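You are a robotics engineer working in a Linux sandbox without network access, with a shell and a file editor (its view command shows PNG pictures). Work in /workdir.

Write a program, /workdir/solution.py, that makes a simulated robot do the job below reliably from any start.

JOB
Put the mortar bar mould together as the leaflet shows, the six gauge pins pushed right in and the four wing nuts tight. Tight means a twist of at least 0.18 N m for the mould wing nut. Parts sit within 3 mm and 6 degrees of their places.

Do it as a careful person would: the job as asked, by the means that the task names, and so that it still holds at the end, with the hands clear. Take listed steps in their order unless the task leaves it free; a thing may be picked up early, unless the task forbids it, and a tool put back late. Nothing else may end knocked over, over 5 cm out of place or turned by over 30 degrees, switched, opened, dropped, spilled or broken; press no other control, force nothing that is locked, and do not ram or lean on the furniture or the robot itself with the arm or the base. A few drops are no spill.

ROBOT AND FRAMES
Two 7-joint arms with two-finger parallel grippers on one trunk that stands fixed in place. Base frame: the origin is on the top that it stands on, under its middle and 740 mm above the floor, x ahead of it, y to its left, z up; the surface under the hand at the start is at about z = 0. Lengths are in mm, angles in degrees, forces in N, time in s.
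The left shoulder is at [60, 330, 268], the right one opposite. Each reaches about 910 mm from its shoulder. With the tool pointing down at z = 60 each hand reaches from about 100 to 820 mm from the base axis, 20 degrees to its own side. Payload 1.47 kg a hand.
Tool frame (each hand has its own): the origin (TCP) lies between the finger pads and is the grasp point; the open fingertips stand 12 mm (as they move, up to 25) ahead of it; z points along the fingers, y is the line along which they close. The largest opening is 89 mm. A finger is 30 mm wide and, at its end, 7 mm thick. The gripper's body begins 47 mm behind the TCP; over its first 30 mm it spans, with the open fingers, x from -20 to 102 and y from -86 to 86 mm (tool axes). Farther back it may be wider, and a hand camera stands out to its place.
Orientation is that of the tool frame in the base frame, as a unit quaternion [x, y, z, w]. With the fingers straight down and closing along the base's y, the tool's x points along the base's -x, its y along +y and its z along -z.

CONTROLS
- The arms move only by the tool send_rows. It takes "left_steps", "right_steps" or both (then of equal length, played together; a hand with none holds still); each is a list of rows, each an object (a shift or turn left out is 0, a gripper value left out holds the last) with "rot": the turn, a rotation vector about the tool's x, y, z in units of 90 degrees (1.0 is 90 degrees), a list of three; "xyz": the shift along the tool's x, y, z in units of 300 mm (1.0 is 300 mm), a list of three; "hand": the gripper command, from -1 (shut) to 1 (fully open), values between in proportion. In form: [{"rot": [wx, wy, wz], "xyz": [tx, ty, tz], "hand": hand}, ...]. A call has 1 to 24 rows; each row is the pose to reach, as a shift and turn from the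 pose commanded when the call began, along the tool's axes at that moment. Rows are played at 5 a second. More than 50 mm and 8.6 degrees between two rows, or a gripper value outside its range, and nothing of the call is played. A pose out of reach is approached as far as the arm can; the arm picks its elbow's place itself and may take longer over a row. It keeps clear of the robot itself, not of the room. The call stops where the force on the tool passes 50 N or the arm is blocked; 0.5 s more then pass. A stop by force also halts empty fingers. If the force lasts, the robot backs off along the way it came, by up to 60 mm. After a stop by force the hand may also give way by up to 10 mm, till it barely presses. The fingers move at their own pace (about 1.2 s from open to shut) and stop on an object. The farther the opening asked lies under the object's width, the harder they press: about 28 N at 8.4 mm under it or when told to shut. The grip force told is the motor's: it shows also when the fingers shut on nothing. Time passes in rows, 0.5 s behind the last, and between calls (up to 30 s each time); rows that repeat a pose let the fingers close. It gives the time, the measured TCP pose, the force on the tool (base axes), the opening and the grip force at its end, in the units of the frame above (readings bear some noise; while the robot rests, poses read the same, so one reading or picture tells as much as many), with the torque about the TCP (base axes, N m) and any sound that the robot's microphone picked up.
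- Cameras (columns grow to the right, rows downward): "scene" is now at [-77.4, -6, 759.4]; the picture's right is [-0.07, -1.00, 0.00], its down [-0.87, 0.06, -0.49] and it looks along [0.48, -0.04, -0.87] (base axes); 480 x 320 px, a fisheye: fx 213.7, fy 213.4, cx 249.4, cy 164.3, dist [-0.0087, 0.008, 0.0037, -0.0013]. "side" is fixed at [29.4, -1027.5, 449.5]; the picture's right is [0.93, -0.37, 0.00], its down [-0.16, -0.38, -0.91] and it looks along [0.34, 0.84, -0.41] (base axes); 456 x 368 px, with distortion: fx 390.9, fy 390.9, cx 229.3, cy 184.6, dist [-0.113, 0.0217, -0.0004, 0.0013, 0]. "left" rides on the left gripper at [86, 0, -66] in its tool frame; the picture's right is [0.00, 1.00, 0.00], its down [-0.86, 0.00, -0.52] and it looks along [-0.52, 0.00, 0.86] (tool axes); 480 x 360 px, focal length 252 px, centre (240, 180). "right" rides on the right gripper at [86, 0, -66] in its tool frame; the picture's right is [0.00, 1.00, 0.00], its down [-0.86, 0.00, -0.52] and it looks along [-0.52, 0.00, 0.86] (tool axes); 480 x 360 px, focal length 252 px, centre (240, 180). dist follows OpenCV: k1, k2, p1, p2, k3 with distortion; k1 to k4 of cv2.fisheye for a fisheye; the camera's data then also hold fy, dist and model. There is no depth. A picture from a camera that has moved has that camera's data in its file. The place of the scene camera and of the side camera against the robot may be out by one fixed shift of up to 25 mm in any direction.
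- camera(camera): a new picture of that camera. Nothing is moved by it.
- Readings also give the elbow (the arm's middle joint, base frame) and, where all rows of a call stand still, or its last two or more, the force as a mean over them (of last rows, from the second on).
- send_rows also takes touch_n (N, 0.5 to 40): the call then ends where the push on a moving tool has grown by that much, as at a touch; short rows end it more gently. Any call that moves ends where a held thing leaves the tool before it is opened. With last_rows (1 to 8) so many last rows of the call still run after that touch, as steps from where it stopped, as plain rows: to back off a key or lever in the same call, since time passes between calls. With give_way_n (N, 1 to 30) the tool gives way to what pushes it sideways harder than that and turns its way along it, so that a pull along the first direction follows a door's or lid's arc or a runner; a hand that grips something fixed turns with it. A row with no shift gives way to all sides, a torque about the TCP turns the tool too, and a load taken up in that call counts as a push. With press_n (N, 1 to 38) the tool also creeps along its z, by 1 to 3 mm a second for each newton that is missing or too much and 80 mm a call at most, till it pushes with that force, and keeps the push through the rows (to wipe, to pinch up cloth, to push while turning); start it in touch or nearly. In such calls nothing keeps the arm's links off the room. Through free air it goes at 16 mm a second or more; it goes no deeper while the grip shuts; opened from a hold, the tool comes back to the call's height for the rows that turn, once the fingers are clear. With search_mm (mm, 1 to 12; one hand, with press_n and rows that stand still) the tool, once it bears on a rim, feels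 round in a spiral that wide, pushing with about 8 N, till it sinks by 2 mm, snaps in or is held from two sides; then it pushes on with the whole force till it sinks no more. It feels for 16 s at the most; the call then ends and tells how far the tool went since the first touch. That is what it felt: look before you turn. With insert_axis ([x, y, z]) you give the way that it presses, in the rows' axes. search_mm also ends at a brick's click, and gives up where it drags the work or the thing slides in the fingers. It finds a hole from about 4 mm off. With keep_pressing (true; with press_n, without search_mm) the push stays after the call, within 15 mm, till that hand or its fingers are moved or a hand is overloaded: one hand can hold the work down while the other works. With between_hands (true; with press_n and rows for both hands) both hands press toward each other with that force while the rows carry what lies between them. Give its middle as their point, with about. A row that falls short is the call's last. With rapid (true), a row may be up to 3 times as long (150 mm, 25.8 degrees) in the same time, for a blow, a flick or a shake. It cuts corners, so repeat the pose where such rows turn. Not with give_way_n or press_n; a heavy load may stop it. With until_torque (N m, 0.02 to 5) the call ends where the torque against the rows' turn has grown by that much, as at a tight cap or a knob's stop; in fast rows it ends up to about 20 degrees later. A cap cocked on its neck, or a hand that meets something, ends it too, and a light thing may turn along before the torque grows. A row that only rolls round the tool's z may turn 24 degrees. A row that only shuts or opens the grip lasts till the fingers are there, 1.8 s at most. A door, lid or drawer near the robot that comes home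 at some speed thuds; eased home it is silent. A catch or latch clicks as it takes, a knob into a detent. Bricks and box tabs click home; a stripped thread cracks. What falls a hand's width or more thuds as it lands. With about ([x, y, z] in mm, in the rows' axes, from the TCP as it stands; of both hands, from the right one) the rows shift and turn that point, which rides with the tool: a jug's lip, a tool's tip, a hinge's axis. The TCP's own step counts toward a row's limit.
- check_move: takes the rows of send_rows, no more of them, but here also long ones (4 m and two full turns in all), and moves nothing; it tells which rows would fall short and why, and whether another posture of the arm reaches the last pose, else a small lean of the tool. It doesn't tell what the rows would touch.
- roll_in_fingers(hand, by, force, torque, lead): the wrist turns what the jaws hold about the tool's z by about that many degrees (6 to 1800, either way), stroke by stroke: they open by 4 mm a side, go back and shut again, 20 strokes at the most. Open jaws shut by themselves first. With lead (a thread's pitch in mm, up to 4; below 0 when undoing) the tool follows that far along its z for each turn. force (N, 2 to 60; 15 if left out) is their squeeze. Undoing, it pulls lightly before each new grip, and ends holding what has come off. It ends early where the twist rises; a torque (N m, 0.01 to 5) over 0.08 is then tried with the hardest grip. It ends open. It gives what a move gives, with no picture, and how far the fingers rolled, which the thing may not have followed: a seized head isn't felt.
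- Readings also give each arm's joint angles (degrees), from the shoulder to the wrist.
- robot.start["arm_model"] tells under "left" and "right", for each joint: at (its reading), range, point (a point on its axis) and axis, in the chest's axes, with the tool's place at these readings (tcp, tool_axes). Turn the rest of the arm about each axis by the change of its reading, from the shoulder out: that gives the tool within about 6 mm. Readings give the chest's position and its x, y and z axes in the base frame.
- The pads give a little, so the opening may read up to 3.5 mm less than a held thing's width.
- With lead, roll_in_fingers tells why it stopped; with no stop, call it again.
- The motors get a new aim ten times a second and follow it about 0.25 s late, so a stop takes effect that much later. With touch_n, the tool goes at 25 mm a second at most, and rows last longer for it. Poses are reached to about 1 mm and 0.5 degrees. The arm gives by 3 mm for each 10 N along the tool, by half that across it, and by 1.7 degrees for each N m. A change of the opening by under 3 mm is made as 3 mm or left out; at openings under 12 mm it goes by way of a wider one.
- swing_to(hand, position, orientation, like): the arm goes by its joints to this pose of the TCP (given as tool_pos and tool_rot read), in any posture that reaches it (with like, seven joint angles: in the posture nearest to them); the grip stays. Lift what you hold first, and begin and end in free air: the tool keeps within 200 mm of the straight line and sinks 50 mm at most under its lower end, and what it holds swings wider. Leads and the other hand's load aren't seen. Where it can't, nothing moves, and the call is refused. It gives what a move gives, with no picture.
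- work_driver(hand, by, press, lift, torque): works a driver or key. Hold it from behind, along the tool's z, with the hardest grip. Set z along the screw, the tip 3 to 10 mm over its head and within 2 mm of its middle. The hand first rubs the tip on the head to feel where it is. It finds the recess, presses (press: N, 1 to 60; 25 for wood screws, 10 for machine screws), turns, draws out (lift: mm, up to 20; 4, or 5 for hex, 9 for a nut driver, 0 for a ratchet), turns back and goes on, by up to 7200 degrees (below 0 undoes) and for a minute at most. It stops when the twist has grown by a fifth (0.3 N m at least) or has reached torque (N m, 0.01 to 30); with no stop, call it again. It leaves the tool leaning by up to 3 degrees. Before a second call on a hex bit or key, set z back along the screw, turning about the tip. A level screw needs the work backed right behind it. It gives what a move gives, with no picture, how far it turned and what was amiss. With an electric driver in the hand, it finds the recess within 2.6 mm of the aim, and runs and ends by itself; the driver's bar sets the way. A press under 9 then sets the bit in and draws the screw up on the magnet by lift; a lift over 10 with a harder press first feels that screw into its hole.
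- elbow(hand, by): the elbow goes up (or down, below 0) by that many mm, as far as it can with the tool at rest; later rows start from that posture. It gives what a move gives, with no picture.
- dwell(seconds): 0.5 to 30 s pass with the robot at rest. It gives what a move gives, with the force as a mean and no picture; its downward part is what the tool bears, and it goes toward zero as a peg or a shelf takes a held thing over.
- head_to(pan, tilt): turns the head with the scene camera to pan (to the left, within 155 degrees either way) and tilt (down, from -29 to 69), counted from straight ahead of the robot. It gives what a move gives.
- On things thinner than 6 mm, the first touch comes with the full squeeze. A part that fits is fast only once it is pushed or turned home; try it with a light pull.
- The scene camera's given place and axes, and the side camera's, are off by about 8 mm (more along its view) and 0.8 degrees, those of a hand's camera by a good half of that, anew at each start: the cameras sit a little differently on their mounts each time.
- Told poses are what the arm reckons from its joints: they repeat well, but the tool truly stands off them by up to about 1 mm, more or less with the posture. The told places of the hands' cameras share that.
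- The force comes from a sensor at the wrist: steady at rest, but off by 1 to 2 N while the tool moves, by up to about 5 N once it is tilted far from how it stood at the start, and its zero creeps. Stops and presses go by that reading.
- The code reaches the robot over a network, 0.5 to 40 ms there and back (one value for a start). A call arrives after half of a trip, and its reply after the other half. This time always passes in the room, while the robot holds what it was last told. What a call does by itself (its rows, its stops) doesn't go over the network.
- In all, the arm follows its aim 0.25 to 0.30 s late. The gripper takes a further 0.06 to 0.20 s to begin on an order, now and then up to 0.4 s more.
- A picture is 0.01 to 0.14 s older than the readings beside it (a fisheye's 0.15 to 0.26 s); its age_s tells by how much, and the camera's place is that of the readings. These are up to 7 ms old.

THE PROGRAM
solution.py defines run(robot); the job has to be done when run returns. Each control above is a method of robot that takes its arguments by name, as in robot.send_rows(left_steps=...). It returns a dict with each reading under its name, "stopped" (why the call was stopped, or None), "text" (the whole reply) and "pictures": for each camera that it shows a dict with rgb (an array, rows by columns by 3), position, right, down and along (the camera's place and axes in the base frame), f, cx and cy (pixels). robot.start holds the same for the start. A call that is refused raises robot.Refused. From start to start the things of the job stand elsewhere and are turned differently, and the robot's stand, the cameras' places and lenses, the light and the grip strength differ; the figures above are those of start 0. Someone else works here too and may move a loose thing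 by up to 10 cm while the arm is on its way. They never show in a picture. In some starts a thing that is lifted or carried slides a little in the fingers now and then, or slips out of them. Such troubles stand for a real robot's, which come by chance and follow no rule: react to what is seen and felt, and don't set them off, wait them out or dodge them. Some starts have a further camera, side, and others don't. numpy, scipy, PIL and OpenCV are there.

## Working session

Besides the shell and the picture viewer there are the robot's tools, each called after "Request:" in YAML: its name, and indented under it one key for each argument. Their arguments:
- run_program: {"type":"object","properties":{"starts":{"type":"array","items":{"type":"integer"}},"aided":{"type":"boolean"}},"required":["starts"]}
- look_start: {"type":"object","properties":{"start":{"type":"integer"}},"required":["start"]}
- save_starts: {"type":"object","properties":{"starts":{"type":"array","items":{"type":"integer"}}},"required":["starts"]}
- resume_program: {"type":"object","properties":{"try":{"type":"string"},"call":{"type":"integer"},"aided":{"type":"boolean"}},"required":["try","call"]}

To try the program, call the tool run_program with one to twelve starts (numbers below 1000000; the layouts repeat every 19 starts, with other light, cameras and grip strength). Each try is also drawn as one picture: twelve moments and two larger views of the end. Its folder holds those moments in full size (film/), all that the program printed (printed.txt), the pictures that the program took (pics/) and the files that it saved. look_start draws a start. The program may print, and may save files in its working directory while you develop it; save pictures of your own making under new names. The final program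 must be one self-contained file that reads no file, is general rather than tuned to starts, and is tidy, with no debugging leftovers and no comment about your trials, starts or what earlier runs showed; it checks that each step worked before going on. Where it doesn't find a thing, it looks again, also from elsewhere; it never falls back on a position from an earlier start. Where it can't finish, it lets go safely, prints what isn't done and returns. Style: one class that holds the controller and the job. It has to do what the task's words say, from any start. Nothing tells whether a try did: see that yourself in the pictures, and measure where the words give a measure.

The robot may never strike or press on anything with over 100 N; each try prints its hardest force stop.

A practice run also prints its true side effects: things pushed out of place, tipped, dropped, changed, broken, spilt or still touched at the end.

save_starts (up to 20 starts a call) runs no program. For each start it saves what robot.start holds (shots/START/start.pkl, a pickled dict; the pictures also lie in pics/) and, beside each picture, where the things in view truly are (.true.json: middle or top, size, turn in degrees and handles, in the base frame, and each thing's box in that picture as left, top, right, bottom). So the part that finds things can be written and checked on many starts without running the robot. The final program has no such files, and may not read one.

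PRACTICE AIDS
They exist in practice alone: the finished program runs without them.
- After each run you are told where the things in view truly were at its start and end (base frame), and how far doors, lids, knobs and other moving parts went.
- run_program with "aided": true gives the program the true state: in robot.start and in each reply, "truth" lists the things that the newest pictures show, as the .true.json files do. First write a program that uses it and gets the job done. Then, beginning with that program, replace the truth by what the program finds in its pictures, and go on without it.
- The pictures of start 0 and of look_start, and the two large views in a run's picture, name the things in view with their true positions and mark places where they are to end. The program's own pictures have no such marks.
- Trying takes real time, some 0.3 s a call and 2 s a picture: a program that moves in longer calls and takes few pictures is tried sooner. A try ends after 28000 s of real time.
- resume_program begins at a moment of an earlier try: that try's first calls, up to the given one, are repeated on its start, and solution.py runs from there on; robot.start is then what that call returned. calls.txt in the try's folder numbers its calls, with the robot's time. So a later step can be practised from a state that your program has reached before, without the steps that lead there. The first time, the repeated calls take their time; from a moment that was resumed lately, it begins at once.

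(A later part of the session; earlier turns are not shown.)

```bash
cd /workdir/dev && cat e_parts.py f_find.py
```

```text
# ---------------------------------------------------------------- the parts
# base: origin under its middle, end plates run along y.  bars: origin under the middle, x along them,
# a plate's grooves face +y.  pin: origin on its axis at the head's shoulder, x to the tip.
# nut: origin under the hub, z along the thread, x along the wings.

BASE_TOP, BAR_HEIGHT, STUD_TOP = 12.0, 40.0, 65.0
MOULD_TOP = BASE_TOP + BAR_HEIGHT
STUDS = [(x, y) for x in (-86.0, 86.0) for y in (-91.0, 91.0)]
GROOVES = (-75.0, -25.0, 25.0, 75.0)
PIN_HOLES = (-50.0, 0.0, 50.0)
HALF = {'plate': (100.0, 6.0), 'wall': (82.5, 5.0)}
COUNT = {'plate': 2, 'wall': 4, 'pin': 6, 'nut': 4}
PIN_LYING = shift(z=7)
NUT_LYING = shift(y=10.5, z=6) @ turn(x=90)
PLACES = {
    'plate': [flat(-86, 0, -90, BASE_TOP), flat(86, 0, 90, BASE_TOP)],
    'wall': [flat(0, y, 0, BASE_TOP) for y in GROOVES],
    'pin': [flat(x, y, 180 * (x > 0), BASE_TOP + 20) for x in (-92, 92) for y in PIN_HOLES],
    'nut': [flat(x, y, 0, MOULD_TOP) for x, y in STUDS],
}


def block(x0, x1, y0, y1, z0, z1):
    return prism_solid(rect(x0, x1, y0, y1), z0, z1)


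def base_shape():
    slab = rect(-101.7, 101.7, -107.7, 107.7)
    rods = [((x, y, BASE_TOP + 3), (x, y, STUD_TOP - 2), 2.9) for x, y in STUDS]
    body = shape(prism_lines(slab, 0.4, BASE_TOP - 0.4), [prism_solid(slab, 0.4, BASE_TOP - 0.4)], rods, step=4.0)
    body.solids += [prism_solid(ngon(2.9, 6) + stud, BASE_TOP, STUD_TOP) for stud in STUDS]
    return body


def plate_shape(step=2.5, least=1):
    cuts = [x + side * 5.4 for x in GROOVES for side in (-1, 1)]
    outline = [(-99.9, -5.95), (99.9, -5.95), (99.9, 5.95)]
    for x in GROOVES[::-1]:
        outline += [(x + 5.4, 5.95), (x + 5.4, 3), (x - 5.4, 3), (x - 5.4, 5.95)]
    lines = prism_lines(np.array(outline + [(-99.9, 5.95)]), 0.1, 39.9)
    ends = [-99.9] + cuts + [99.9]
    solids = [block(-99.9, 99.9, -5.95, 3, 0.1, 39.9)]
    solids += [block(a, b, -5.95, 5.95, 0.1, 39.9) for a, b in zip(ends[::2], ends[1::2])]
    for x in (-91, 91):
        lines += loop(lift(ngon(3.5, 14) + (x, 0), 39.9))
    for x, y in itertools.product(PIN_HOLES, (-5.95, 5.95)):
        lines += loop(lift(ngon(3.1, 14), 0, shift(x, y, 20) @ turn(x=90)))
    return shape(lines, solids, step=step, least=least)


def wall_shape(step=2.0, least=1):
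    outline = rect(-82.4, 82.4, -4.9, 4.9)
    return shape(prism_lines(outline, 0.1, 39.9), [prism_solid(outline, 0.1, 39.9)], step=step, least=least)


def pin_shape():
    along = turn(y=90)
    head, shaft = ngon(8.0, 6, 30), ngon(3.0, 8)
    body = shape(prism_lines(0.98 * head, -15.8, -0.4, along) + loop(lift(ngon(1.8, 8), 23.8, along)),
                 [prism_solid(0.98 * head, -15.8, -0.4, along), prism_solid(ngon(2.9, 8), 0, 22, along)],
                 [((1, 0, 0), (21, 0, 0), 2.95)], step=1.2)
    body.brass = [np.vstack([lift(head, z, along) for z in (-16, 0)])]
    body.steel = [np.vstack([lift(shaft, z, along) for z in (0, 23)])]
    return body


def nut_shape():
    wing = np.array([(5.3, 2), (8, 2), (17.4, 11), (18, 17), (16.4, 20.2), (13, 21), (10.4, 19), (5.3, 11)])
    hub = ngon(6.0, 18)
    sides = [turn(x=90), turn(z=180) @ turn(x=90)]
    lines = loop(lift(hub, 0)) + loop(lift(hub, 11)) + loop(lift(ngon(3.0, 12), 11))
    for side, z in itertools.product(sides, (-1.5, 1.5)):
        lines += loop(lift(wing, z, side))[:-1]
    body = shape(lines, [prism_solid(hub, 0, 11)] + [prism_solid(wing, -1.5, 1.5, side) for side in sides],
                 [((0, 0, 0.5), (0, 0, 10.5), 6.0)], step=1.2)
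    body.brass = [np.vstack([lift(hub, z) for z in (0, 11)])]
    body.brass += [np.vstack([lift(wing, z, side) for z in (-1.5, 1.5)]) for side in sides]
    body.steel = []
    return body


SHAPES = {'base': base_shape(), 'plate': plate_shape(), 'wall': wall_shape(), 'pin': pin_shape(), 'nut': nut_shape()}
CLOSE_SHAPES = dict(SHAPES, plate=plate_shape(4.0, 8), wall=wall_shape(4.0, 14))
BOXES = {'plate': (-100, 100, -6, 6, 0, 40), 'wall': (-82.5, 82.5, -5, 5, 0, 40),
         'pin': (-16, 24, -8, 8, -7, 7), 'nut': (-18, 18, -6, 6, 0, 21)}


def middle(kind, pose):
    return carry(pose, np.reshape(BOXES[kind], (3, 2)).mean(axis=1))


def box_solid(box, pose):
    return block(*box) @ inv(pose)


def joined(bodies):
    """One shape made of (shape, frame) pairs."""
    return Bag(points=np.vstack([carry(t, b.points) for b, t in bodies]), step=4.0,
               tangents=np.vstack([b.tangents @ t[:3, :3].T for b, t in bodies]),
               owner=np.concatenate([b.owner for b, _ in bodies]),
               solids=[planes for b, t in bodies for planes in placed_solids(b, t)],
               rods=[(carry(t, p), carry(t, q), r) for b, t in bodies for p, q, r in b.rods])


# The workplace, in the frame of the leaflet's foot: the leaflet leans in front of the bench's back wall.
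LEAFLET_FACE = turn(y=-60)
LEAFLET_SIDE = np.array([(-3.0, 0), (200, 0), (200, 268), (150, 268)])
LEAFLET_SHEET = shape(loop(lift(rect(0, 300, -210, 210), 0, LEAFLET_FACE)), step=4.0)
BENCH = rect(-600, 190, -630, 630)
BENCH_TOP = np.array([[0.0, 0, 1, 0]])
WALLS = [np.array([[-1.0, 0, 0, 190]]), np.array([[0.0, 1, 0, 680]])]


# ---------------------------------------------------------------- the gripper, and the robot's fixed parts

CAMERA_MOUNT = shift(86.1, 0, -65.5) @ turn(y=-31.12) @ turn(z=90)
SHOULDERS = {'left': np.array([60.0, 330.0]), 'right': np.array([60.0, -330.0])}
PEDESTALS = {hand: [prism_solid(ngon(52, 8) + xy, 0, 215), prism_solid(ngon(68, 8) + xy, 0, 12),
                    block(xy[0] - 100, xy[0], xy[1] - 25, xy[1] + 25, 0, 50)] for hand, xy in SHOULDERS.items()}
POLE = [prism_solid(ngon(54, 8), 0, 82), block(-95, 82, -26, 26, 78, 116),
        prism_solid(ngon(27, 8), 0, 760, shift(-5, 0, 100) @ turn(y=-15))]
STAND = [np.vstack([lift(ngon(radius, 12) + xy, z) for z in (0, top)])
         for xy in SHOULDERS.values() for radius, top in ((72, 14), (56, 215))]
STAND += [np.vstack([lift(rect(-42, 60, y - 28, y + 28), z) for z in (0, 52)]) for y in (330, -330)]
STAND += [np.vstack([lift(ngon(56, 12), z) for z in (0, 82)]),
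          np.vstack([lift(rect(-95, 84, -28, 28), z) for z in (76, 118)]),
          np.vstack([lift(ngon(30, 12), z, shift(-5, 0, 100) @ turn(y=-15)) for z in (0, 560)])]


def fingertip(width):
    """How far the fingertips stand ahead of the TCP at an opening."""
    return 24.8 - 55 + np.sqrt(55 ** 2 - ((width - 18) / 2) ** 2)


def finger_shape(width):
    """The stretches of the fingers' outline that the hand camera sees clearly."""
    tip, lines = fingertip(width), []
    for s in (1, -1):
        inner, outer = s * width / 2, s * (width / 2 + 6.9)
        lines += [((-11, inner, tip - 0.6), (11, inner, tip - 0.6)),
                  ((-15.1, inner, tip - 36), (-15.1, inner, tip - 6)),
                  ((15.1, outer, tip - 19), (15.1, outer, tip - 4)),
                  ((15.1, inner + s * 3.2, tip - 1.5), (15.1, inner + s * 6.2, tip - 1.5))]
    return shape(lines, step=1.0)


def finger_boxes(width):
    """Boxes (x0, x1, y0, y1, z0, z1) round the pads, their ribs and their hinges."""
    tip, y = fingertip(width), width / 2
    boxes = [(-15.2, 15.2, y, y + 7, tip - 41, tip), (-11, 11, y + 5, y + 14, tip - 48, tip - 19),
             (-17, 19, y + 1, y + 22, tip - 70, tip - 41), (-17, 19, y + 8, y + 45, tip - 90, tip - 56)]
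    return boxes + [(x0, x1, -y1, -y0, z0, z1) for x0, x1, y0, y1, z0, z1 in boxes]


def box_corners(box):
    return np.array(list(itertools.product(box[0:2], box[2:4], box[4:6])), float)


def hand_spheres(width):
    """Rows of (x, y, z, radius) in the tool's frame that fill the gripper and the wrist."""
    tip, y = fingertip(width), width / 2
    half = [(x, y + 3.5, tip - z, 3.5) for x in (-12.2, -4, 4, 12.2) for z in (3, 12, 22, 33)]
    half += [(0, y + 7, tip - 26, 7), (-6, y + 10, tip - 50, 12), (6, y + 10, tip - 50, 12),
             (0, y + 26, tip - 68, 17), (0, 30, -70, 23), (0, 16, -110, 37)]
    spheres = half + [(x, -v, z, r) for x, v, z, r in half]
    spheres += [(0, 0, -68, 23), (86, 0, -68, 19), (60, 0, -90, 12), (-40, 0, -84, 20), (-40, 0, -106, 20)]
    return np.array(spheres + [(0, 0, z, 42) for z in (-155, -200, -245)], float)


def load_spheres(kind, grip):
    """The same for a part that is held at grip (its frame in the tool's frame)."""
    if kind in HALF:
        length, radius = HALF[kind]
        rows = [(x, 0, z, radius) for x in np.linspace(radius - length, length - radius, 9) for z in (radius, 34)]
    elif kind == 'pin':
        rows = [(-8, 0, 0, 7), (8, 0, 0, 3), (21, 0, 0, 3)]
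    else:
        rows = [(0, 0, 6, 6), (-14, 0, 16, 4), (14, 0, 16, 4)]
    rows = np.array(rows, float)
    return np.column_stack([carry(grip, rows[:, :3]), rows[:, 3]])



def overlap(a, b):
    """Whether two sightings are of the same spot, so that only one of them can be right."""
    for one, other in ((a, b), (b, a)):
        inside = carry(inv(one.pose), middle(other.kind, other.pose))
        box = np.reshape(BOXES[one.kind], (3, 2))
        if np.all((inside > box[:, 0] - 14) & (inside < box[:, 1] + 14)):
            return True
    return False
# ---------------------------------------------------------------- finding things in pictures

def make_view(picture, correction=np.eye(4), offset=np.eye(4)):
    axes = np.column_stack([picture['right'], picture['down'], picture['along']])
    told = offset @ frame(picture['position'], Rotation.from_matrix(axes).as_matrix())
    image = cv2.GaussianBlur(picture['rgb'].astype(np.float32), (0, 0), 0.6)
    logs = np.log(image + 8)
    return Bag(image=image, told=told, camera=told @ correction, tool=told @ inv(CAMERA_MOUNT),
               f=np.array([picture['f'], picture.get('fy', picture['f'])]), dist=picture.get('dist'),
               centre=np.array([picture['cx'], picture['cy']]) - 0.5, free=np.ones(image.shape[:2], np.float32),
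               warm=logs[..., 0] - logs[..., 2], green=logs[..., 1] - logs[..., 0], light=logs.mean(axis=2))


def cover(view, corners, mask=None, value=0.0):
    """Paint over the outline of a convex body, given by its corners."""
    local = carry(inv(view.camera), corners)
    front, behind = local[local[:, 2] >= 10], local[local[:, 2] < 10]
    cuts = [a + (b - a) * (a[2] - 10) / (a[2] - b[2]) for a in front for b in behind]
    if len(front):
        pixels = project(view, np.vstack([front] + cuts), np.eye(4))
        hull = cv2.convexHull(np.clip(pixels * 8, -3e5, 3e5).astype(np.int32))
        cv2.fillConvexPoly(view.free if mask is None else mask, hull, value, shift=3)


def cover_spheres(view, spheres):
    cube = box_corners((-1, 1, -1, 1, -1, 1))
    ball = np.vstack([cube * 0.62, np.eye(3) * 1.07, np.eye(3) * -1.07])
    for sphere in spheres:
        if carry(inv(view.camera), sphere[:3])[2] > 0.3 * sphere[3]:
            cover(view, sphere[:3] + ball * sphere[3])


def plane_grid(x_range, y_range, step, z=0.0):
    x, y = np.meshgrid(np.arange(*x_range, step), np.arange(*y_range, step), indexing='ij')
    return np.dstack([x, y, np.full(x.shape, z)]).astype(float)


def read(view, channel, points):
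    """A channel's values at places in the room, and whether the picture shows these places."""
    pixels = project(view, points)
    shown = sample(view.free, pixels, cv2.BORDER_CONSTANT) > 0.99
    return sample(channel, pixels), shown & (carry(inv(view.camera), points)[..., 2] > 10)


def edge_evidence(view, pixels, along, blur=1.0):
    """0 to 1: whether the picture has an edge of that direction at these pixels."""
    cache = vars(view).setdefault('tensors', {})
    if blur not in cache:
        gx, gy = (cv2.Scharr(view.image, cv2.CV_32F, i, 1 - i) / 32 for i in (1, 0))
        tensor = np.dstack([(gx * gx).mean(axis=2), (gx * gy).mean(axis=2), (gy * gy).mean(axis=2)])
        cache[blur] = cv2.GaussianBlur(tensor, (0, 0), blur)
    j = sample(cache[blur], pixels)
    u, v = along[..., 0], along[..., 1]
    across = np.sqrt(np.maximum(j[..., 0] * v * v - 2 * j[..., 1] * u * v + j[..., 2] * u * u, 0))
    lengthwise = np.sqrt(np.maximum(j[..., 0] * u * u + 2 * j[..., 1] * u * v + j[..., 2] * v * v, 0))
    strength = np.maximum(across - 1.3 * lengthwise - 0.5, 0)
    return strength / (strength + 3)


def edge_scores(view, points, tangents, locals_, blur):
    """The edge evidence of the same samples under many frames, as seen from the camera."""
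    turned = np.swapaxes(locals_[:, :3, :3], 1, 2)
    placed = points @ turned + locals_[:, None, :3, 3]
    pixels = project(view, placed, np.eye(4))
    along = unit(project(view, placed + tangents @ turned, np.eye(4)) - pixels)
    return edge_evidence(view, pixels, along, blur), pixels


def spot_base(view, around=None):
    """The green base, roughly: a frame that may be out by a quarter turn."""
    step = 4.0
    grid = plane_grid((-100, 900), (-700, 700), step, BASE_TOP)
    (green, shown), (light, _) = (read(view, channel, grid) for channel in (view.green, view.light))
    shown &= light > np.log(20)
    near = shown & (np.linalg.norm(grid - ((330, 0, 0) if around is None else around), axis=2) < 400)
    if near.sum() < 500:
        return None
    is_green = shown & (green > np.percentile(green[near], 25) + 0.2)
    is_green = ndimage.binary_opening(ndimage.binary_closing(is_green, iterations=4), iterations=6)
    labels, count = ndimage.label(is_green)
    patches = [grid[labels == i + 1] for i in range(count)]
    patches = [p for p in patches if 0.3 < len(p) * step ** 2 / (204 * 216) < 1.4]
    if not patches:
        return None
    origin = np.zeros(3) if around is None else around
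    patch = max(patches, key=lambda p: min(len(p) * step ** 2, 43000) - 20 * np.linalg.norm(p.mean(axis=0) - origin))
    (x, y), _, yaw = cv2.minAreaRect(patch[:, :2].astype(np.float32))
    return flat(x, y, yaw)


def leaflet_match(views, poses):
    """How well the leaflet's light sheet and dark figures show at each of the poses (-1 to 1)."""
    up, side = np.meshgrid(np.arange(8, 300, 14.0), np.arange(-203, 210, 14.0), indexing='ij')
    dark = (np.abs(side + 128) < 50) & (np.abs(up - 62) < 52)
    for y, x, wide, high in ((24, 62, 75, 46), (150, 185, 50, 28), (48, 188, 30, 18), (-55, 190, 38, 24)):
        dark |= np.abs(side - y) / wide + np.abs(up - x) / high < 1
    places = carry_all(poses @ LEAFLET_FACE, np.column_stack([up.ravel(), side.ravel(), np.zeros(up.size)]))
    total = 0
    for view in views:
        blur = 6 * view.f[0] / np.linalg.norm(places.mean(axis=(0, 1)) - view.camera[:3, 3])
        value, shown = read(view, cv2.GaussianBlur(np.exp(view.light), (0, 0), blur), places)
        count = np.maximum(shown.sum(axis=1, keepdims=True), 1)
        a, b = ((c - (c * shown).sum(axis=1, keepdims=True) / count) * shown for c in (value, -1.0 * dark.ravel()))
        total += (a * b).sum(1) / np.sqrt(((a * a).sum(1) + 1) * ((b * b).sum(1) + 15))
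    return total / len(views)


def settle_leaflet(views, pose):
    for size in (16, 12, 8, 4, 2):
        poses = np.array([pose @ flat(size * i, size * j, size * k / 4)
                          for i, j, k in itertools.product((-1, 0, 1), repeat=3)])
        match = leaflet_match(views, poses)
        pose = poses[match.argmax()]
    return Bag(pose=pose, match=float(match.max()))


def spot_leaflet(views, base):
    """The leaflet's foot, with x pointing away from its reader; it stands somewhere behind the base."""
    leads = []
    for yaw in np.arange(-120, 121, 7.5):
        poses = np.array([flat(*base[:2, 3], yaw) @ shift(x, y)
                          for x in range(130, 440, 24) for y in range(-240, 241, 24)])
        match = leaflet_match(views[-1:], poses)
        leads.append((match.max(), poses[match.argmax()]))
    leads.sort(key=lambda lead: -lead[0])
    return max((settle_leaflet(views, pose) for _, pose in leads[:5]), key=lambda found: found.match)


def guess_camera(views):
    """The hand camera's shift on its mount, roughly, from the fingers' outline at several openings."""
    offsets = np.array(list(itertools.product(np.arange(-18, 19, 1.5), np.arange(-18, 19, 1.5), range(-15, 16, 3))))
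    locals_ = np.repeat(inv(CAMERA_MOUNT)[None], len(offsets), axis=0)
    locals_[:, :3, 3] -= offsets
    total = 0
    for view in views:
        body = finger_shape(view.width)
        evidence, pixels = edge_scores(view, body.points[::3], body.tangents[::3], locals_, 1.8)
        pads = [(x, s * (view.width / 2 + 3), fingertip(view.width) - z) for s in (1, -1)
                for x, z in ((15, 5), (15, 15), (0, 4), (-11, 5), (-11, 20))]
        light = sample(view.light, project(view, carry_all(locals_, pads), np.eye(4)))
        total += evidence.mean(axis=1) - 0.3 * light.mean(axis=1)
    return shift(*offsets[total.argmax()])


def fit_level(view, body, pose, pivot, blockers, spread, reaches):
    """Fit a thing that rests on something level: shift, turn about the upright, and a little height."""
    blockers = [planes @ view.camera for planes in blockers]

    def place(x):
        return shift(*pivot) @ flat(*x) @ shift(*-pivot) @ pose

    result = fit(lambda x: [(view, body, inv(view.camera) @ place(x), blockers, False)], spread, reaches)
    result.pose = place(result.x)
    return result


def fit_flat(view, kind, pose, blockers=(), spread=(6, 6, 6, 0.5), reaches=(4, 3, 2, 1.5)):
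    result = fit_level(view, SHAPES[kind], pose, middle(kind, pose), blockers, spread, reaches)
    result.kind = kind
    return result


def bar_merit(view, kind, pose, blockers, least_ends=2):
    """0 to 1: how well a bar's ends, its other edges and its colour show where they should."""
    local = inv(view.camera) @ pose
    edges = seen_edges(view, SHAPES[kind], local, [planes @ view.camera for planes in blockers])
    found, contrast = find_edges(view, edges, 2)
    good = (np.abs(found) < 0.9) * np.clip((contrast - 1.5) / 4, 0, 1)
    length = HALF[kind][0]
    x, z = edges.points[:, 0], edges.points[:, 2]
    ends = [good[at_end].mean() for at_end in (x > length - 0.5, x < 0.5 - length) if at_end.sum() >= 3]
    line = carry(pose, [(v, -1.5 * (kind == 'plate'), BAR_HEIGHT) for v in np.linspace(-0.8, 0.8, 17) * length])
    warm, shown = read(view, view.warm, line)
    if shown.mean() < 0.5 or len(ends) < least_ends or (z > 39).sum() < 40:
        return 0.0
    grey = np.mean(np.clip((view.bench_warm - warm[shown]) / 0.15, 0, 1))
    return float(grey * (good.mean() + min(ends)) / 2)


def groove_side(view, pose):
    """Above 0 if a plate's grooves are on its +y side, below 0 if on the other."""
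    contrast = []
    for side in (1, -1):
        grooves = [(x + d, side * 4.7, BAR_HEIGHT) for x in GROOVES for d in (-2.5, 2.5)]
        lands = [(x + 4.2 * d, side * 4.7, BAR_HEIGHT) for x in GROOVES for d in (-2.5, 2.5)]
        (a, shown), (b, also) = (read(view, view.image, carry(pose, p)) for p in (grooves, lands))
        both = shown & also
        contrast.append(np.linalg.norm((a - b)[both].mean(axis=0)) if both.any() else 0.0)
    return (contrast[0] - contrast[1]) / (sum(contrast) + 6)


def find_bars(view, blockers=(), around=None):
    """Upright walls and end plates: every long straight edge is tried as a bar's top edge."""
    grey = np.clip(np.exp(view.light) - 8 + 60 * (view.warm - view.bench_warm), 0, 255)
    detector = cv2.createLineSegmentDetector(cv2.LSD_REFINE_STD, 0.8, 0.6, 1.2)
    channels = (grey, view.image[..., 2], np.clip(150 + 300 * (view.warm - view.bench_warm), 0, 255))
    segments = [detector.detect(c.astype(np.uint8))[0] for c in channels]
    segments = np.vstack([np.zeros((0, 1, 4))] + [s for s in segments if s is not None]).reshape(-1, 2, 2)
    segments = segments[sample(view.open, segments.mean(axis=1)) > 0.5]
    guesses = []
    for a, b in on_plane(view, segments, BAR_HEIGHT):
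        span = np.linalg.norm(b - a)
        if not 30 < span < 230 or (around is not None and np.linalg.norm((a + b)[:2] / 2 - around[:2]) > 230):
            continue
        line = flat(*(a + b)[:2] / 2, np.degrees(np.arctan2(b[1] - a[1], b[0] - a[0])))
        for (kind, (length, half)), side in itertools.product(HALF.items(), (1, -1)):
            slack = max(length - span / 2, 0) + 6
            poses = np.array([line @ shift(x, side * half) for x in np.arange(-slack, slack, 3.0)])
            guesses.append((kind,) + rate_bars(view, kind, poses))
    tried, bars = [], []
    for kind, merit, pose in sorted(guesses, key=lambda g: -g[1])[:60]:
        if merit < 0.2 or any(k == kind and gap(p, pose) < 5 for k, p in tried) or len(tried) > 20:
            continue
        tried.append((kind, pose))
        bar = fit_flat(view, kind, pose, blockers, spread=(4, 4, 3, 0.3), reaches=(3, 2, 1.5))
        if kind == 'plate':
            pose = bar.pose @ turn(z=180 * (groove_side(view, bar.pose) < 0))
            bar = fit_flat(view, kind, pose, blockers, spread=(2, 2, 1, 0.3), reaches=(2, 1.5))
        bar.merit, bar.whole = bar_merit(view, kind, bar.pose, blockers), True
        bars.append(bar)
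    kept = []
    for bar in sorted(bars, key=lambda b: -b.merit):
        overlaps = any(np.all(np.abs(carry(inv(k.pose), bar.pose[:3, 3])[:2]) < (120, 30)) for k in kept)
        if bar.merit > 0.4 and not overlaps:
            kept.append(bar)
    return kept


def rate_bars(view, kind, poses):
    """The best of some guesses at a bar, by the edges and the greyness of its top and by its foot."""
    length, half = HALF[kind]
    xs = np.linspace(-0.95, 0.95, 12) * length
    near = np.sign(carry(inv(poses[0]), view.camera[:3, 3])[1]) * half
    sides = [(x, y, z) for y, z in ((half, BAR_HEIGHT), (-half, BAR_HEIGHT), (near, 0)) for x in xs]
    ends = [(s * length, y * half, BAR_HEIGHT) for s in (1, -1) for y in (-0.4, 0, 0.4)]
    tangents = np.array([(1, 0, 0)] * len(sides) + [(0, 1, 0)] * len(ends), float)
    evidence, _ = edge_scores(view, np.array(sides + ends), tangents, inv(view.camera) @ poses, 1.0)
    top = np.array([(x, -0.2 * half, BAR_HEIGHT) for x in xs]) @ np.swapaxes(poses[:, :3, :3], 1, 2)
    pixels = project(view, top + poses[:, None, :3, 3])
    grey = np.clip((view.bench_warm - sample(view.warm, pixels)) / 0.15, 0, 1)
    grey *= sample(view.open, pixels, cv2.BORDER_CONSTANT)
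    merit = grey.mean(axis=1) * (0.65 * evidence[:, :len(sides)].mean(1) + 0.35 * evidence[:, len(sides):].mean(1))
    return float(merit.max()), poses[merit.argmax()]


def silhouette(view, pieces, pose, corner, size, zoom):
    canvas = np.zeros((size[1] * zoom, size[0] * zoom), np.uint8)
    for piece in pieces:
        pixels = (project(view, carry(pose, piece)) - corner + 0.5) * zoom - 0.5
        cv2.fillConvexPoly(canvas, cv2.convexHull((pixels * 16).astype(np.int32)), 255, shift=4)
    return cv2.resize(canvas, tuple(size), interpolation=cv2.INTER_AREA) / 255.0


def brass_map(view):
    """0 to 1: much warmer than the bench, or glaring pale yellow next to such a spot."""
    brass = np.clip((view.warm - view.bench_warm - 0.14) / 0.24, 0, 1)
    around = cv2.medianBlur(np.clip(view.light * 45, 0, 255).astype(np.uint8), 41) / 45
    glare = np.clip((view.light - around - 0.07) / 0.08, 0, 1) * np.clip((view.warm / view.bench_warm - 0.5) * 3, 0, 1)
    return np.maximum(brass, glare * ndimage.binary_dilation(brass > 0.5, iterations=7))


def shows_brass(view, kind, pose):
    """Whether a pin or nut on the mould has the colour of brass for a good part."""
    drawn = silhouette(view, SHAPES[kind].brass, pose, (0, 0), view.free.shape[::-1], 1) * view.free > 0.5
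    return drawn.sum() > 10 and np.mean(view.warm[drawn] > 0.5) > 0.2


def brass_match(view, kind, pose, brass, corner):
    """How well a pin or nut at pose explains a patch of the brass map, and the shift (px) that would help."""
    size, body = brass.shape[::-1], SHAPES[kind]
    window = np.s_[corner[1]:corner[1] + size[1], corner[0]:corner[0] + size[0]]
    drawn = silhouette(view, body.brass, pose, corner, size, 3) * view.free[window]
    merit = np.minimum(drawn, brass).sum() / max(np.maximum(drawn, brass).sum(), 1)
    if kind == 'pin':
        shaft = carry(pose, [(x, y, 0.5) for x in (8, 12, 16, 20) for y in (-1, 1)])
        warm, shown = read(view, view.warm, shaft)
        shown &= ~hidden(shaft, view.camera[:3, 3], placed_solids(body, pose)[:1])
        grey = np.clip((view.bench_warm - warm[shown]) / 0.15, 0, 1)
        merit += 0.3 * (grey.sum() + 0.5) / (len(grey) + 1) - 0.17
    if drawn.sum() < 3:
        return 0.0, np.zeros(2)
    return merit, (np.array(ndimage.center_of_mass(brass)) - ndimage.center_of_mass(drawn))[::-1]


def find_brass(view, blockers=(), around=None):
    """Pins, standing nuts and lying nuts on the bench, told apart by their outlines."""
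    brass = brass_map(view) * view.open
    labels, _ = ndimage.label(ndimage.binary_dilation(brass > 0.5, iterations=2))
    things = []
    for i, box in enumerate(ndimage.find_objects(labels)):
        pixel = np.array(ndimage.center_of_mass(brass[box] * (labels[box] == i + 1)))[::-1]
        pixel += (box[1].start, box[0].start)
        spot = on_plane(view, pixel, 8.0)
        scale = view.f[0] / carry(inv(view.camera), spot)[2]
        area = (brass[box] * (labels[box] == i + 1)).sum() / scale ** 2
        if not 70 < area < 900 or scale < 0.4 or (around is not None and np.linalg.norm((spot - around)[:2]) > 150):
            continue
        low = np.maximum(pixel - 34 * scale, 0).astype(int)
        window = np.s_[low[1]:int(pixel[1] + 34 * scale), low[0]:int(pixel[0] + 34 * scale)]
        own = labels[window] == i + 1
        patch = np.maximum(brass[window] * own, ndimage.binary_fill_holes(own & (brass[window] > 0.5)) * 0.9)
        options = []
        for kind, rest, yaws in (('pin', shift(x=8) @ PIN_LYING, 360), ('nut', NUT_LYING, 360), ('nut', np.eye(4), 180)):
            rated = []
            for yaw in range(0, yaws, 15):
                pose = flat(spot[0], spot[1], yaw) @ rest
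                pose = shift(*(on_plane(view, pixel + brass_match(view, kind, pose, patch, low)[1], 8.0) - spot)) @ pose
                rated.append((brass_match(view, kind, pose, patch, low)[0], pose))
            for merit, pose in sorted(rated, key=lambda r: -r[0])[:2]:
                options.append(Bag(kind=kind, pose=pose, merit=merit))
        lead = max(option.merit for option in options)
        fitted = []
        for option in options:
            if option.merit > lead - 0.12:
                thing = fit_flat(view, option.kind, option.pose, blockers, (2, 2, 10, 0.3), (2.5, 2, 1.5))
                thing.merit = brass_match(view, thing.kind, thing.pose, patch, low)[0] + 0.2 * (thing.score - 0.7)
                fitted.append(thing)
        thing = max(fitted, key=lambda t: t.merit)
        thing.whole = bool(np.all(view.open[window][ndimage.binary_dilation(own)] > 0.5)) and \
            min(box[0].start, box[1].start, brass.shape[0] - box[0].stop, brass.shape[1] - box[1].stop) > 0
        if thing.merit > 0.4:
            things.append(thing)
    return things
```

```bash
cd /workdir/dev && cat g_holds.py && sed -n 1,250p h_main.py
```

```text
# ---------------------------------------------------------------- ways to take hold of the parts

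def hold(rest, point, yaw, pitch, pad, width, opening, cost, final=True):
    """A grip (the part's frame in the tool's frame) that puts a spot of the pads on a point of the resting part."""
    tool = shift(*point) @ turn(z=yaw) @ DOWN @ turn(y=pitch) @ shift(-pad[0], 0, -pad[1])
    return Bag(grip=inv(tool) @ rest, pad=pad, pitch=pitch, width=width, opening=opening, cost=cost, final=final)


def low_pad(pitch, depth, width):
    """The spot (x, z) well inside a pitched pad that lies depth above the pad's lowest corner."""
    sin, cos = abs(np.sin(np.radians(pitch))), np.cos(np.radians(pitch))
    inward = min(depth / (1.6 * sin + 0.25 * cos), 15.0) if pitch else 15.0
    return np.sign(pitch) * (inward - 15), fingertip(width) - (depth - inward * sin) / cos


def bar_holds(width):
    """Over the middle, where a bar hangs level; with the camera dipped it sees the bar's near end best."""
    ways = [(-12, 0), (0, 0.7), (15, 1.2), (30, 1.4), (45, 2.2)]
    return [hold(np.eye(4), (0, 0, 26), yaw, pitch, (0, 13), width, opening, cost + extra)
            for yaw in (0, 180) for pitch, cost in ways for opening, extra in ((36, 0), (24, 1))]


def drag_holds(kind):
    """Near either end of a bar: good for sliding it along the bench only."""
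    length, half = HALF[kind]
    return [hold(np.eye(4), (share * length, 0, 30), yaw, pitch, (0, 13), 2 * half, 28, abs(pitch) / 30)
            for share in (-0.92, -0.6, 0.6, 0.92) for yaw in (0, 180) for pitch in (0, 12, -12, 25)]


def pin_holds():
    """By the head; a hold that is to push the pin home leaves the shoulder free."""
    ways = [(-17.5, 180, 0, 0), (-17.5, 0, 0, 0.7), (-14.5, 180, 15, 1.5), (-14.5, 0, -15, 2)]
    holds = [hold(PIN_LYING, (x, 0, 7), yaw, pitch, low_pad(pitch, 5.2, 16), 16, opening, cost + extra)
             for x, yaw, pitch, cost in ways for opening, extra in ((32, 0), (24, 1))]
    return holds + [hold(PIN_LYING, (-8, 0, 7), yaw, pitch, low_pad(pitch, 6, 16), 16, 32, 1 + abs(pitch) / 30, False)
                    for yaw in (0, 180) for pitch in (0, 20, -20, 40)]


def lying_nut_holds():
    """By the wing tips, so that pitching the tool stands the nut up; the others only serve to move it."""
    ways = [(-90, 0, 0), (-90, -12, 0.2), (-90, -24, 0.5), (-90, -35, 0.9), (90, 25, 2), (90, 35, 2), (90, 45, 2)]
    holds = [hold(NUT_LYING, (0, -4, 6), yaw, pitch, low_pad(pitch, 5.2, 36), 36, 50, cost) for yaw, pitch, cost in ways]
    holds += [hold(NUT_LYING, (0, -4, 6), yaw, pitch, low_pad(pitch, 5.2, 36), 36, 50, 1 + abs(pitch) / 30, False)
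              for yaw, pitch in ((90, 0), (90, 12), (90, -20), (-90, 12), (-90, 25), (-90, 40))]
    return holds + [hold(NUT_LYING, (0, 0, 6), yaw, pitch, low_pad(pitch, 5.2, 21), 21, 34, 2 + pitch / 10, False)
                    for yaw in (0, 180) for pitch in (0, 8)]


def nut_holds():
    """By the hub, or else by the wing tips."""
    holds = [hold(np.eye(4), (0, 0, 6), yaw, pitch, low_pad(pitch, 4.5 if pitch else 2.8, 12), 12, 30, abs(pitch) / 20)
             for yaw in (0, 180) for pitch in (0, 20, -20, 40)]
    return holds + [hold(np.eye(4), (0, 0, 14.5), yaw, pitch, low_pad(pitch, 10, 36), 36, 50, 1.5 + pitch / 20)
                    for yaw in (90, -90) for pitch in (0, 20)]


HOLDS = {'plate': bar_holds(12), 'wall': bar_holds(10), 'pin': pin_holds(), 'nut': nut_holds(),
         'lying nut': lying_nut_holds()}
RESTS = {'plate': np.eye(4), 'wall': np.eye(4), 'pin': PIN_LYING, 'nut': np.eye(4), 'lying nut': NUT_LYING}
SPINS = {'plate': (0,), 'wall': (0, 180), 'pin': (0,), 'nut': range(0, 360, 15)}
HOVER = shift(z=100)
PLAY = {'plate': (2, 0.3, 1, 0.1, 1, 0.2), 'wall': (2, 0.3, 1, 0.1, 1, 0.2),
        'pin': (1.5, 0.2, 0.02, 5, 0.7, 0.7), 'nut': (1.5, 0.2, 0.02, 0.7, 1.5, 2)}
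THREAD_START = 6.0
PIN_OUT = shift(x=-27)
NUT_CLEAR = 48.0
TIGHT = 0.33
TURNING = shift(z=5.5 + fingertip(12)) @ DOWN


def stance(part):
    return 'lying nut' if part.kind == 'nut' and abs(part.pose[2, 2]) < 0.5 else part.kind


def approach(kind, seat, grip):
    """The tool's poses on the way that brings a held part from above to its seat."""
    if kind == 'pin':
        return [seat @ step @ inv(grip) for step in (shift(20, 0, 72), shift(z=32) @ PIN_OUT, PIN_OUT, np.eye(4))]
    if kind == 'nut':
        return descent(shift(z=THREAD_START) @ seat @ inv(grip))
    # From a little aside and toward the camera, the bar doesn't hide what it has to go onto.
    aside = shift(30 * np.sign(grip[0, 0]), 24, 76)
    return [seat @ step @ inv(grip) for step in (aside, shift(z=60), np.eye(4))]


def descent(tool):
    return [HOVER @ tool, shift(z=45) @ tool, tool]

# ---------------------------------------------------------------- the controller and the job

HANDS = ('left', 'right')
WIDE = 88.0
TRAVEL_FLOOR = 72.0
REST = np.array([0.0, -15, 0, 55, 0, 100, 0])


class Mishap(Exception):
    """A step went wrong; the job looks again and tries once more."""


class Assembler:
    def __init__(self, robot):
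        self.robot, self.now, self.hand = robot, robot.start, HANDS[0]
        chest = frame(self.now['chest position'], np.array(self.now['chest axes']).T)
        self.arms = {hand: arm_from(robot.start['arm_model'][hand], chest) for hand in HANDS}
        self.offsets = {hand: np.eye(4) for hand in HANDS}
        self.skew = dict(self.offsets)
        self.aims = {hand: self.tool(hand) for hand in HANDS}
        self.mounts = {hand: np.eye(4) for hand in HANDS}
        self.loads = {hand: None for hand in HANDS}
        self.base = self.leaflet = None
        self.base_lost = False
        self.loose, self.leads = [], []
        self.fitted = {kind: set() for kind in COUNT}
        self.plates, self.tight, self.inspected = list(PLACES['plate']), set(), set()
        self.dice = np.random.default_rng(0)

    # ------------------------------------------------------------ readings and plain moves

    @property
    def aim(self):
        """The pose that the working hand was last told to take."""
        return self.aims[self.hand]

    @property
    def load(self):
        return self.loads[self.hand]

    def reading(self, name, hand=None):
        return np.array(self.now[f'{hand or self.hand}_{name}'], float)

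    def tool(self, hand=None):
        """The measured pose, in the frame in which that hand's camera last told its place."""
        axes = Rotation.from_quat(self.reading('tool_rot', hand)).as_matrix()
        return self.skew[hand or self.hand] @ frame(self.reading('tool_pos', hand), axes)

    def play(self, poses, width=None, **options):
        """Send rows to the working hand; tells why they were stopped, if they were."""
        steps = [inv(self.aim) @ pose for pose in poses]
        rows = [{'xyz': (step[:3, 3] / 300).tolist(), 'rot': (rotvec(step) / 90).tolist()} for step in steps]
        if width is not None:
            rows[0]['hand'] = float(np.clip(width / 44.5 - 1, -1, 1))
        self.now = self.robot.send_rows(**{f'{self.hand}_steps': rows}, **options)
        stopped = self.now['stopped'] or ('out of reach' if 'out of reach' in self.now['text'] else None)
        self.aims[self.hand] = self.tool() if stopped else poses[-1]
        self.check_load()
        return stopped

    def check_load(self):
        if self.load and (self.reading('width') < 2 or 'left the tool' in (self.now['stopped'] or '')):
            kind, self.loads[self.hand] = self.load.kind, None
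            self.leads.append(self.tool()[:3, 3] * (1, 1, 0))
            raise Mishap(f'the {kind} slipped out of the fingers')

    def glide(self, goal, step=35.0, rest=0, **options):
        """Move in a straight line, by step mm a row, and stand for rest rows."""
        count = int(max(gap(self.aim, goal) / step, swing_angle(self.aim, goal) / 8)) + 1
        poses = [blend(self.aim, goal, (i + 1) / count) for i in range(count)] + [goal] * rest
        for i in range(0, len(poses), 24):
            stopped = self.play(poses[i:i + 24], **options)
            if stopped:
                return stopped
        return None

    def jaws(self, width):
        if width == 0 or abs(width - self.reading('width')) > 3:
            self.play([self.aim], width)
        return float(self.reading('width'))

    # ------------------------------------------------------------ obstacles

    def room(self):
        solids = grown(POLE, 4)
        if self.leaflet is not None:
            leaflet = prism_solid(LEAFLET_SIDE, -214, 214, turn(x=90))
            solids += [planes @ inv(self.leaflet) for planes in grown([leaflet], 4) + WALLS]
        return solids + [planes for hand in HANDS for planes in PEDESTALS[hand]]

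    def mould(self, without=None):
        """Solids for the base and what is on it, but for one (kind, place)."""
        solids = [box_solid((-102, 102, -108, 108, 0, BASE_TOP), self.base)]
        for i, (x, y) in enumerate(STUDS):
            reach, top = (18, 74 if i in self.tight else 80) if i in self.fitted['nut'] else (3, STUD_TOP)
            if without != ('nut', i) and (without is None or without[0] != 'plate'):
                solids.append(box_solid((x - reach, x + reach, y - reach, y + reach, MOULD_TOP * (reach > 3), top), self.base))
        for kind in ('plate', 'wall', 'pin'):
            solids += [box_solid(BOXES[kind], self.base @ PLACES[kind][i])
                       for i in self.fitted[kind] if without != (kind, i)]
        return solids

    def clutter(self, without=None):
        return [box_solid(BOXES[part.kind], part.pose) for part in self.loose if part is not without]

    @staticmethod
    def bulk(width, load=None):
        spheres = hand_spheres(width)
        return spheres if load is None else np.vstack([spheres, load_spheres(load.kind, load.grip)])

    def arm_spheres(self, hand, joints=None):
        """The whole arm with its load, as it stands or at other joint angles."""
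        arm, spheres = self.arms[hand], self.bulk(self.reading('width', hand), self.loads[hand])
        joints = (self.reading('joint angles', hand) if joints is None else joints)[None]
        middles = np.vstack([link_spheres(arm, joints)[0], carry(tool_frames(arm, joints)[0], spheres[:, :3])])
        return np.column_stack([middles, np.concatenate([arm.radii, spheres[:, 3]])])

    def arm_room(self, hand, joints, spheres, solids, other):
        """How far the arm's links keep from the solids, and all of it from itself and from the other arm."""
        arm = self.arms[hand]
        links, tool = link_spheres(arm, joints), carry_all(tool_frames(arm, joints), spheres[:, :3])
        upper, stout = arm.link <= 2, spheres[:, 3] >= 5
        everything = np.concatenate([links, tool[:, stout]], axis=1)
        radii = np.concatenate([arm.radii, spheres[stout, 3]])
        return np.min([clearance(links[:, 2:], arm.radii[2:], solids + [BENCH_TOP]) - 8,
                       sphere_gap(tool, spheres[:, 3], links[:, upper], arm.radii[upper]) - 12,
                       sphere_gap(everything, radii, other[:, :3], other[:, 3]) - 10], axis=0)

    # ------------------------------------------------------------ planning

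    def stations(self, hand, chains, spheres, solids, other=None):
        """For chains of tool poses, each passed in straight lines: a cost, and the joints at its first pose."""
        chains = np.asarray(chains)
        costs, starts = np.full(len(chains), np.inf), np.zeros((len(chains), 7))
        arm, room = self.arms[hand], self.room()
        other = self.arm_spheres(HANDS[hand == 'left'], REST) if other is None else other
        middles = carry_all(chains, spheres[:, :3])
        space = clearance(middles, spheres[:, 3], solids + room).min(axis=1)
        good = (space > 0.5) & ((middles[..., 2] - spheres[:, 3]).min(axis=(1, 2)) > -1)
        good &= clearance(middles[:, 0], spheres[:, 3], room) > 5
        good &= np.linalg.norm(carry_all(chains[:, -1], [(0, 0, -247)])[:, 0] - arm.points[0], axis=1) < 730
        good = np.flatnonzero(good)
        if len(good) == 0:
            return costs, starts
        joints, real = postures(arm, chains[good, -1])
        owner, joints = np.repeat(good, real.shape[1])[real.ravel()], joints[real]
        cost = np.maximum(10 - space[owner], 0) / 8
        for i in reversed(range(chains.shape[1])):
            joints, real = solve(arm, chains[owner, i], joints, 1 if i == chains.shape[1] - 1 else 5)
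            cost = cost + np.where(real, strain(arm, joints), np.inf) / chains.shape[1]
            owner, joints, cost = (a[np.isfinite(cost)] for a in (owner, joints, cost))
            if len(owner) == 0:
                return costs, starts
            left = self.arm_room(hand, joints, spheres, solids + room, other)
            cost = cost + np.where(left > 5, np.maximum(45 - left, 0) / 30, np.inf) / chains.shape[1]
        for k in np.argsort(-cost):
            costs[owner[k]], starts[owner[k]] = cost[k], joints[k]
        return costs, starts

    def route(self, goal):
        """Postures from here to the goal, such that the joints can go evenly from each to the next."""
        arm, start = self.arms[self.hand], self.reading('joint angles')
        spheres = self.bulk(self.reading('width'), self.load)
        solids = self.room() + grown([BENCH_TOP], TRAVEL_FLOOR)
        other = self.arm_spheres(HANDS[self.hand == 'left'])

        def space(joints):
            tool = clearance(carry_all(tool_frames(arm, joints), spheres[:, :3]), spheres[:, 3], solids)
            return np.minimum(tool, self.arm_room(self.hand, joints, spheres, solids, other))

        def clear(a, b):
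            shares = np.linspace(0, 1, int(np.abs((b - a) * (1, 1, 1, 1, 0.6, 0.6, 0.3)).max() / 2.5) + 3)
            joints = a + np.outer(shares, b - a)
            left = space(joints)
            away = np.abs(joints[:, None, :6] - (start[:6], goal[:6])).max(axis=2)
            return bool(np.all(left > np.minimum((ends - 3 + away).min(axis=1), 20)))

        ends = space(np.array([start, goal]))
        if clear(start, goal):
            return [goal]
        trees = [[[start]], [[goal]]]
        for attempt in range(8):
            vias = start + self.dice.uniform(-0.1, 1.1, (400, 7)) * (goal - start)
            vias[::4], vias[1::4] = start, goal
            vias[:, :6] += self.dice.normal(size=(400, 6)) * self.dice.uniform(3, 30 + 5 * attempt, (400, 1))
            vias = vias[np.isfinite(strain(arm, vias))]
            vias = sorted(vias[space(vias) > 25], key=lambda v: np.linalg.norm(v - start) + np.linalg.norm(v - goal))
            for via in vias[::1 + attempt % 3][:60]:
                ways = []
                for tree in trees:
                    near = sorted(tree[1:], key=lambda way: np.linalg.norm(way[-1] - via))
                    ways.append(next((way for way in tree[:1] + near[:2] if clear(way[-1], via)), None))
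                    if ways[-1] is not None:
                        tree.append(ways[-1] + [via])
                if ways[0] is not None and ways[1] is not None:
                    return ways[0][1:] + [via] + ways[1][::-1]
        raise Mishap('no free way for the arm')

    def travel(self, joints, pose=None):
        """Swing the working arm to a posture, in stretches over which the tool keeps near a straight line."""
        arm = self.arms[self.hand]
        pending = self.route(joints)
        while pending:
            start, goal = self.reading('joint angles'), pending[0]
            path = tool_frames(arm, start + np.outer(np.linspace(0, 1, 15), goal - start))[:, :3, 3]
            bow = np.linalg.norm(path - np.linspace(path[0], path[-1], 15), axis=1).max()
            if bow > 110 or path[:, 2].min() < min(path[0, 2], path[-1, 2]) - 30:
                pending.insert(0, (start + goal) / 2)
                continue
            target = tool_frames(arm, goal[None])[0] if pose is None or len(pending) > 1 else pose
            told = inv(self.offsets[self.hand]) @ target
            try:
                self.now = self.robot.swing_to(hand=self.hand, position=told[:3, 3].tolist(), like=goal.tolist(),
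                                               orientation=Rotation.from_matrix(told[:3, :3]).as_quat().tolist())
            except self.robot.Refused as refusal:
                raise Mishap(f'swing refused: {refusal}') from None
            self.skew[self.hand] = self.offsets[self.hand]
            self.aims[self.hand] = self.tool() if self.now['stopped'] else target
            self.check_load()
            if self.now['stopped']:
                raise Mishap(f'swing {self.now["stopped"]}')
            pending.pop(0)

    def park(self):
        joints = self.reading('joint angles')
        if np.abs(joints - REST)[:6].max() > 12:
            self.travel(np.append(REST[:6], np.clip(joints[6], -90, 90)))

    def use(self, hand):
        if hand != self.hand:
            self.park()
            self.hand = hand

    def effort(self, hand, joints):
        """A cost for getting that hand to these postures."""
        return np.abs(joints - self.reading('joint angles', hand)).max(axis=-1) / 300 + 0.5 * (hand != self.hand)

    # ------------------------------------------------------------ looking

    def look(self):
        """A picture from the working hand, with the robot masked out."""
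        picture = self.robot.camera(camera=self.hand)['pictures'][self.hand]
        view = make_view(picture, self.mounts[self.hand], self.offsets[self.hand])
        view.width = float(self.reading('width'))
        drift = view.tool @ inv(self.tool())
        self.skew[self.hand], self.aims[self.hand] = drift @ self.skew[self.hand], view.tool
        self.mask(view)
        return view
```

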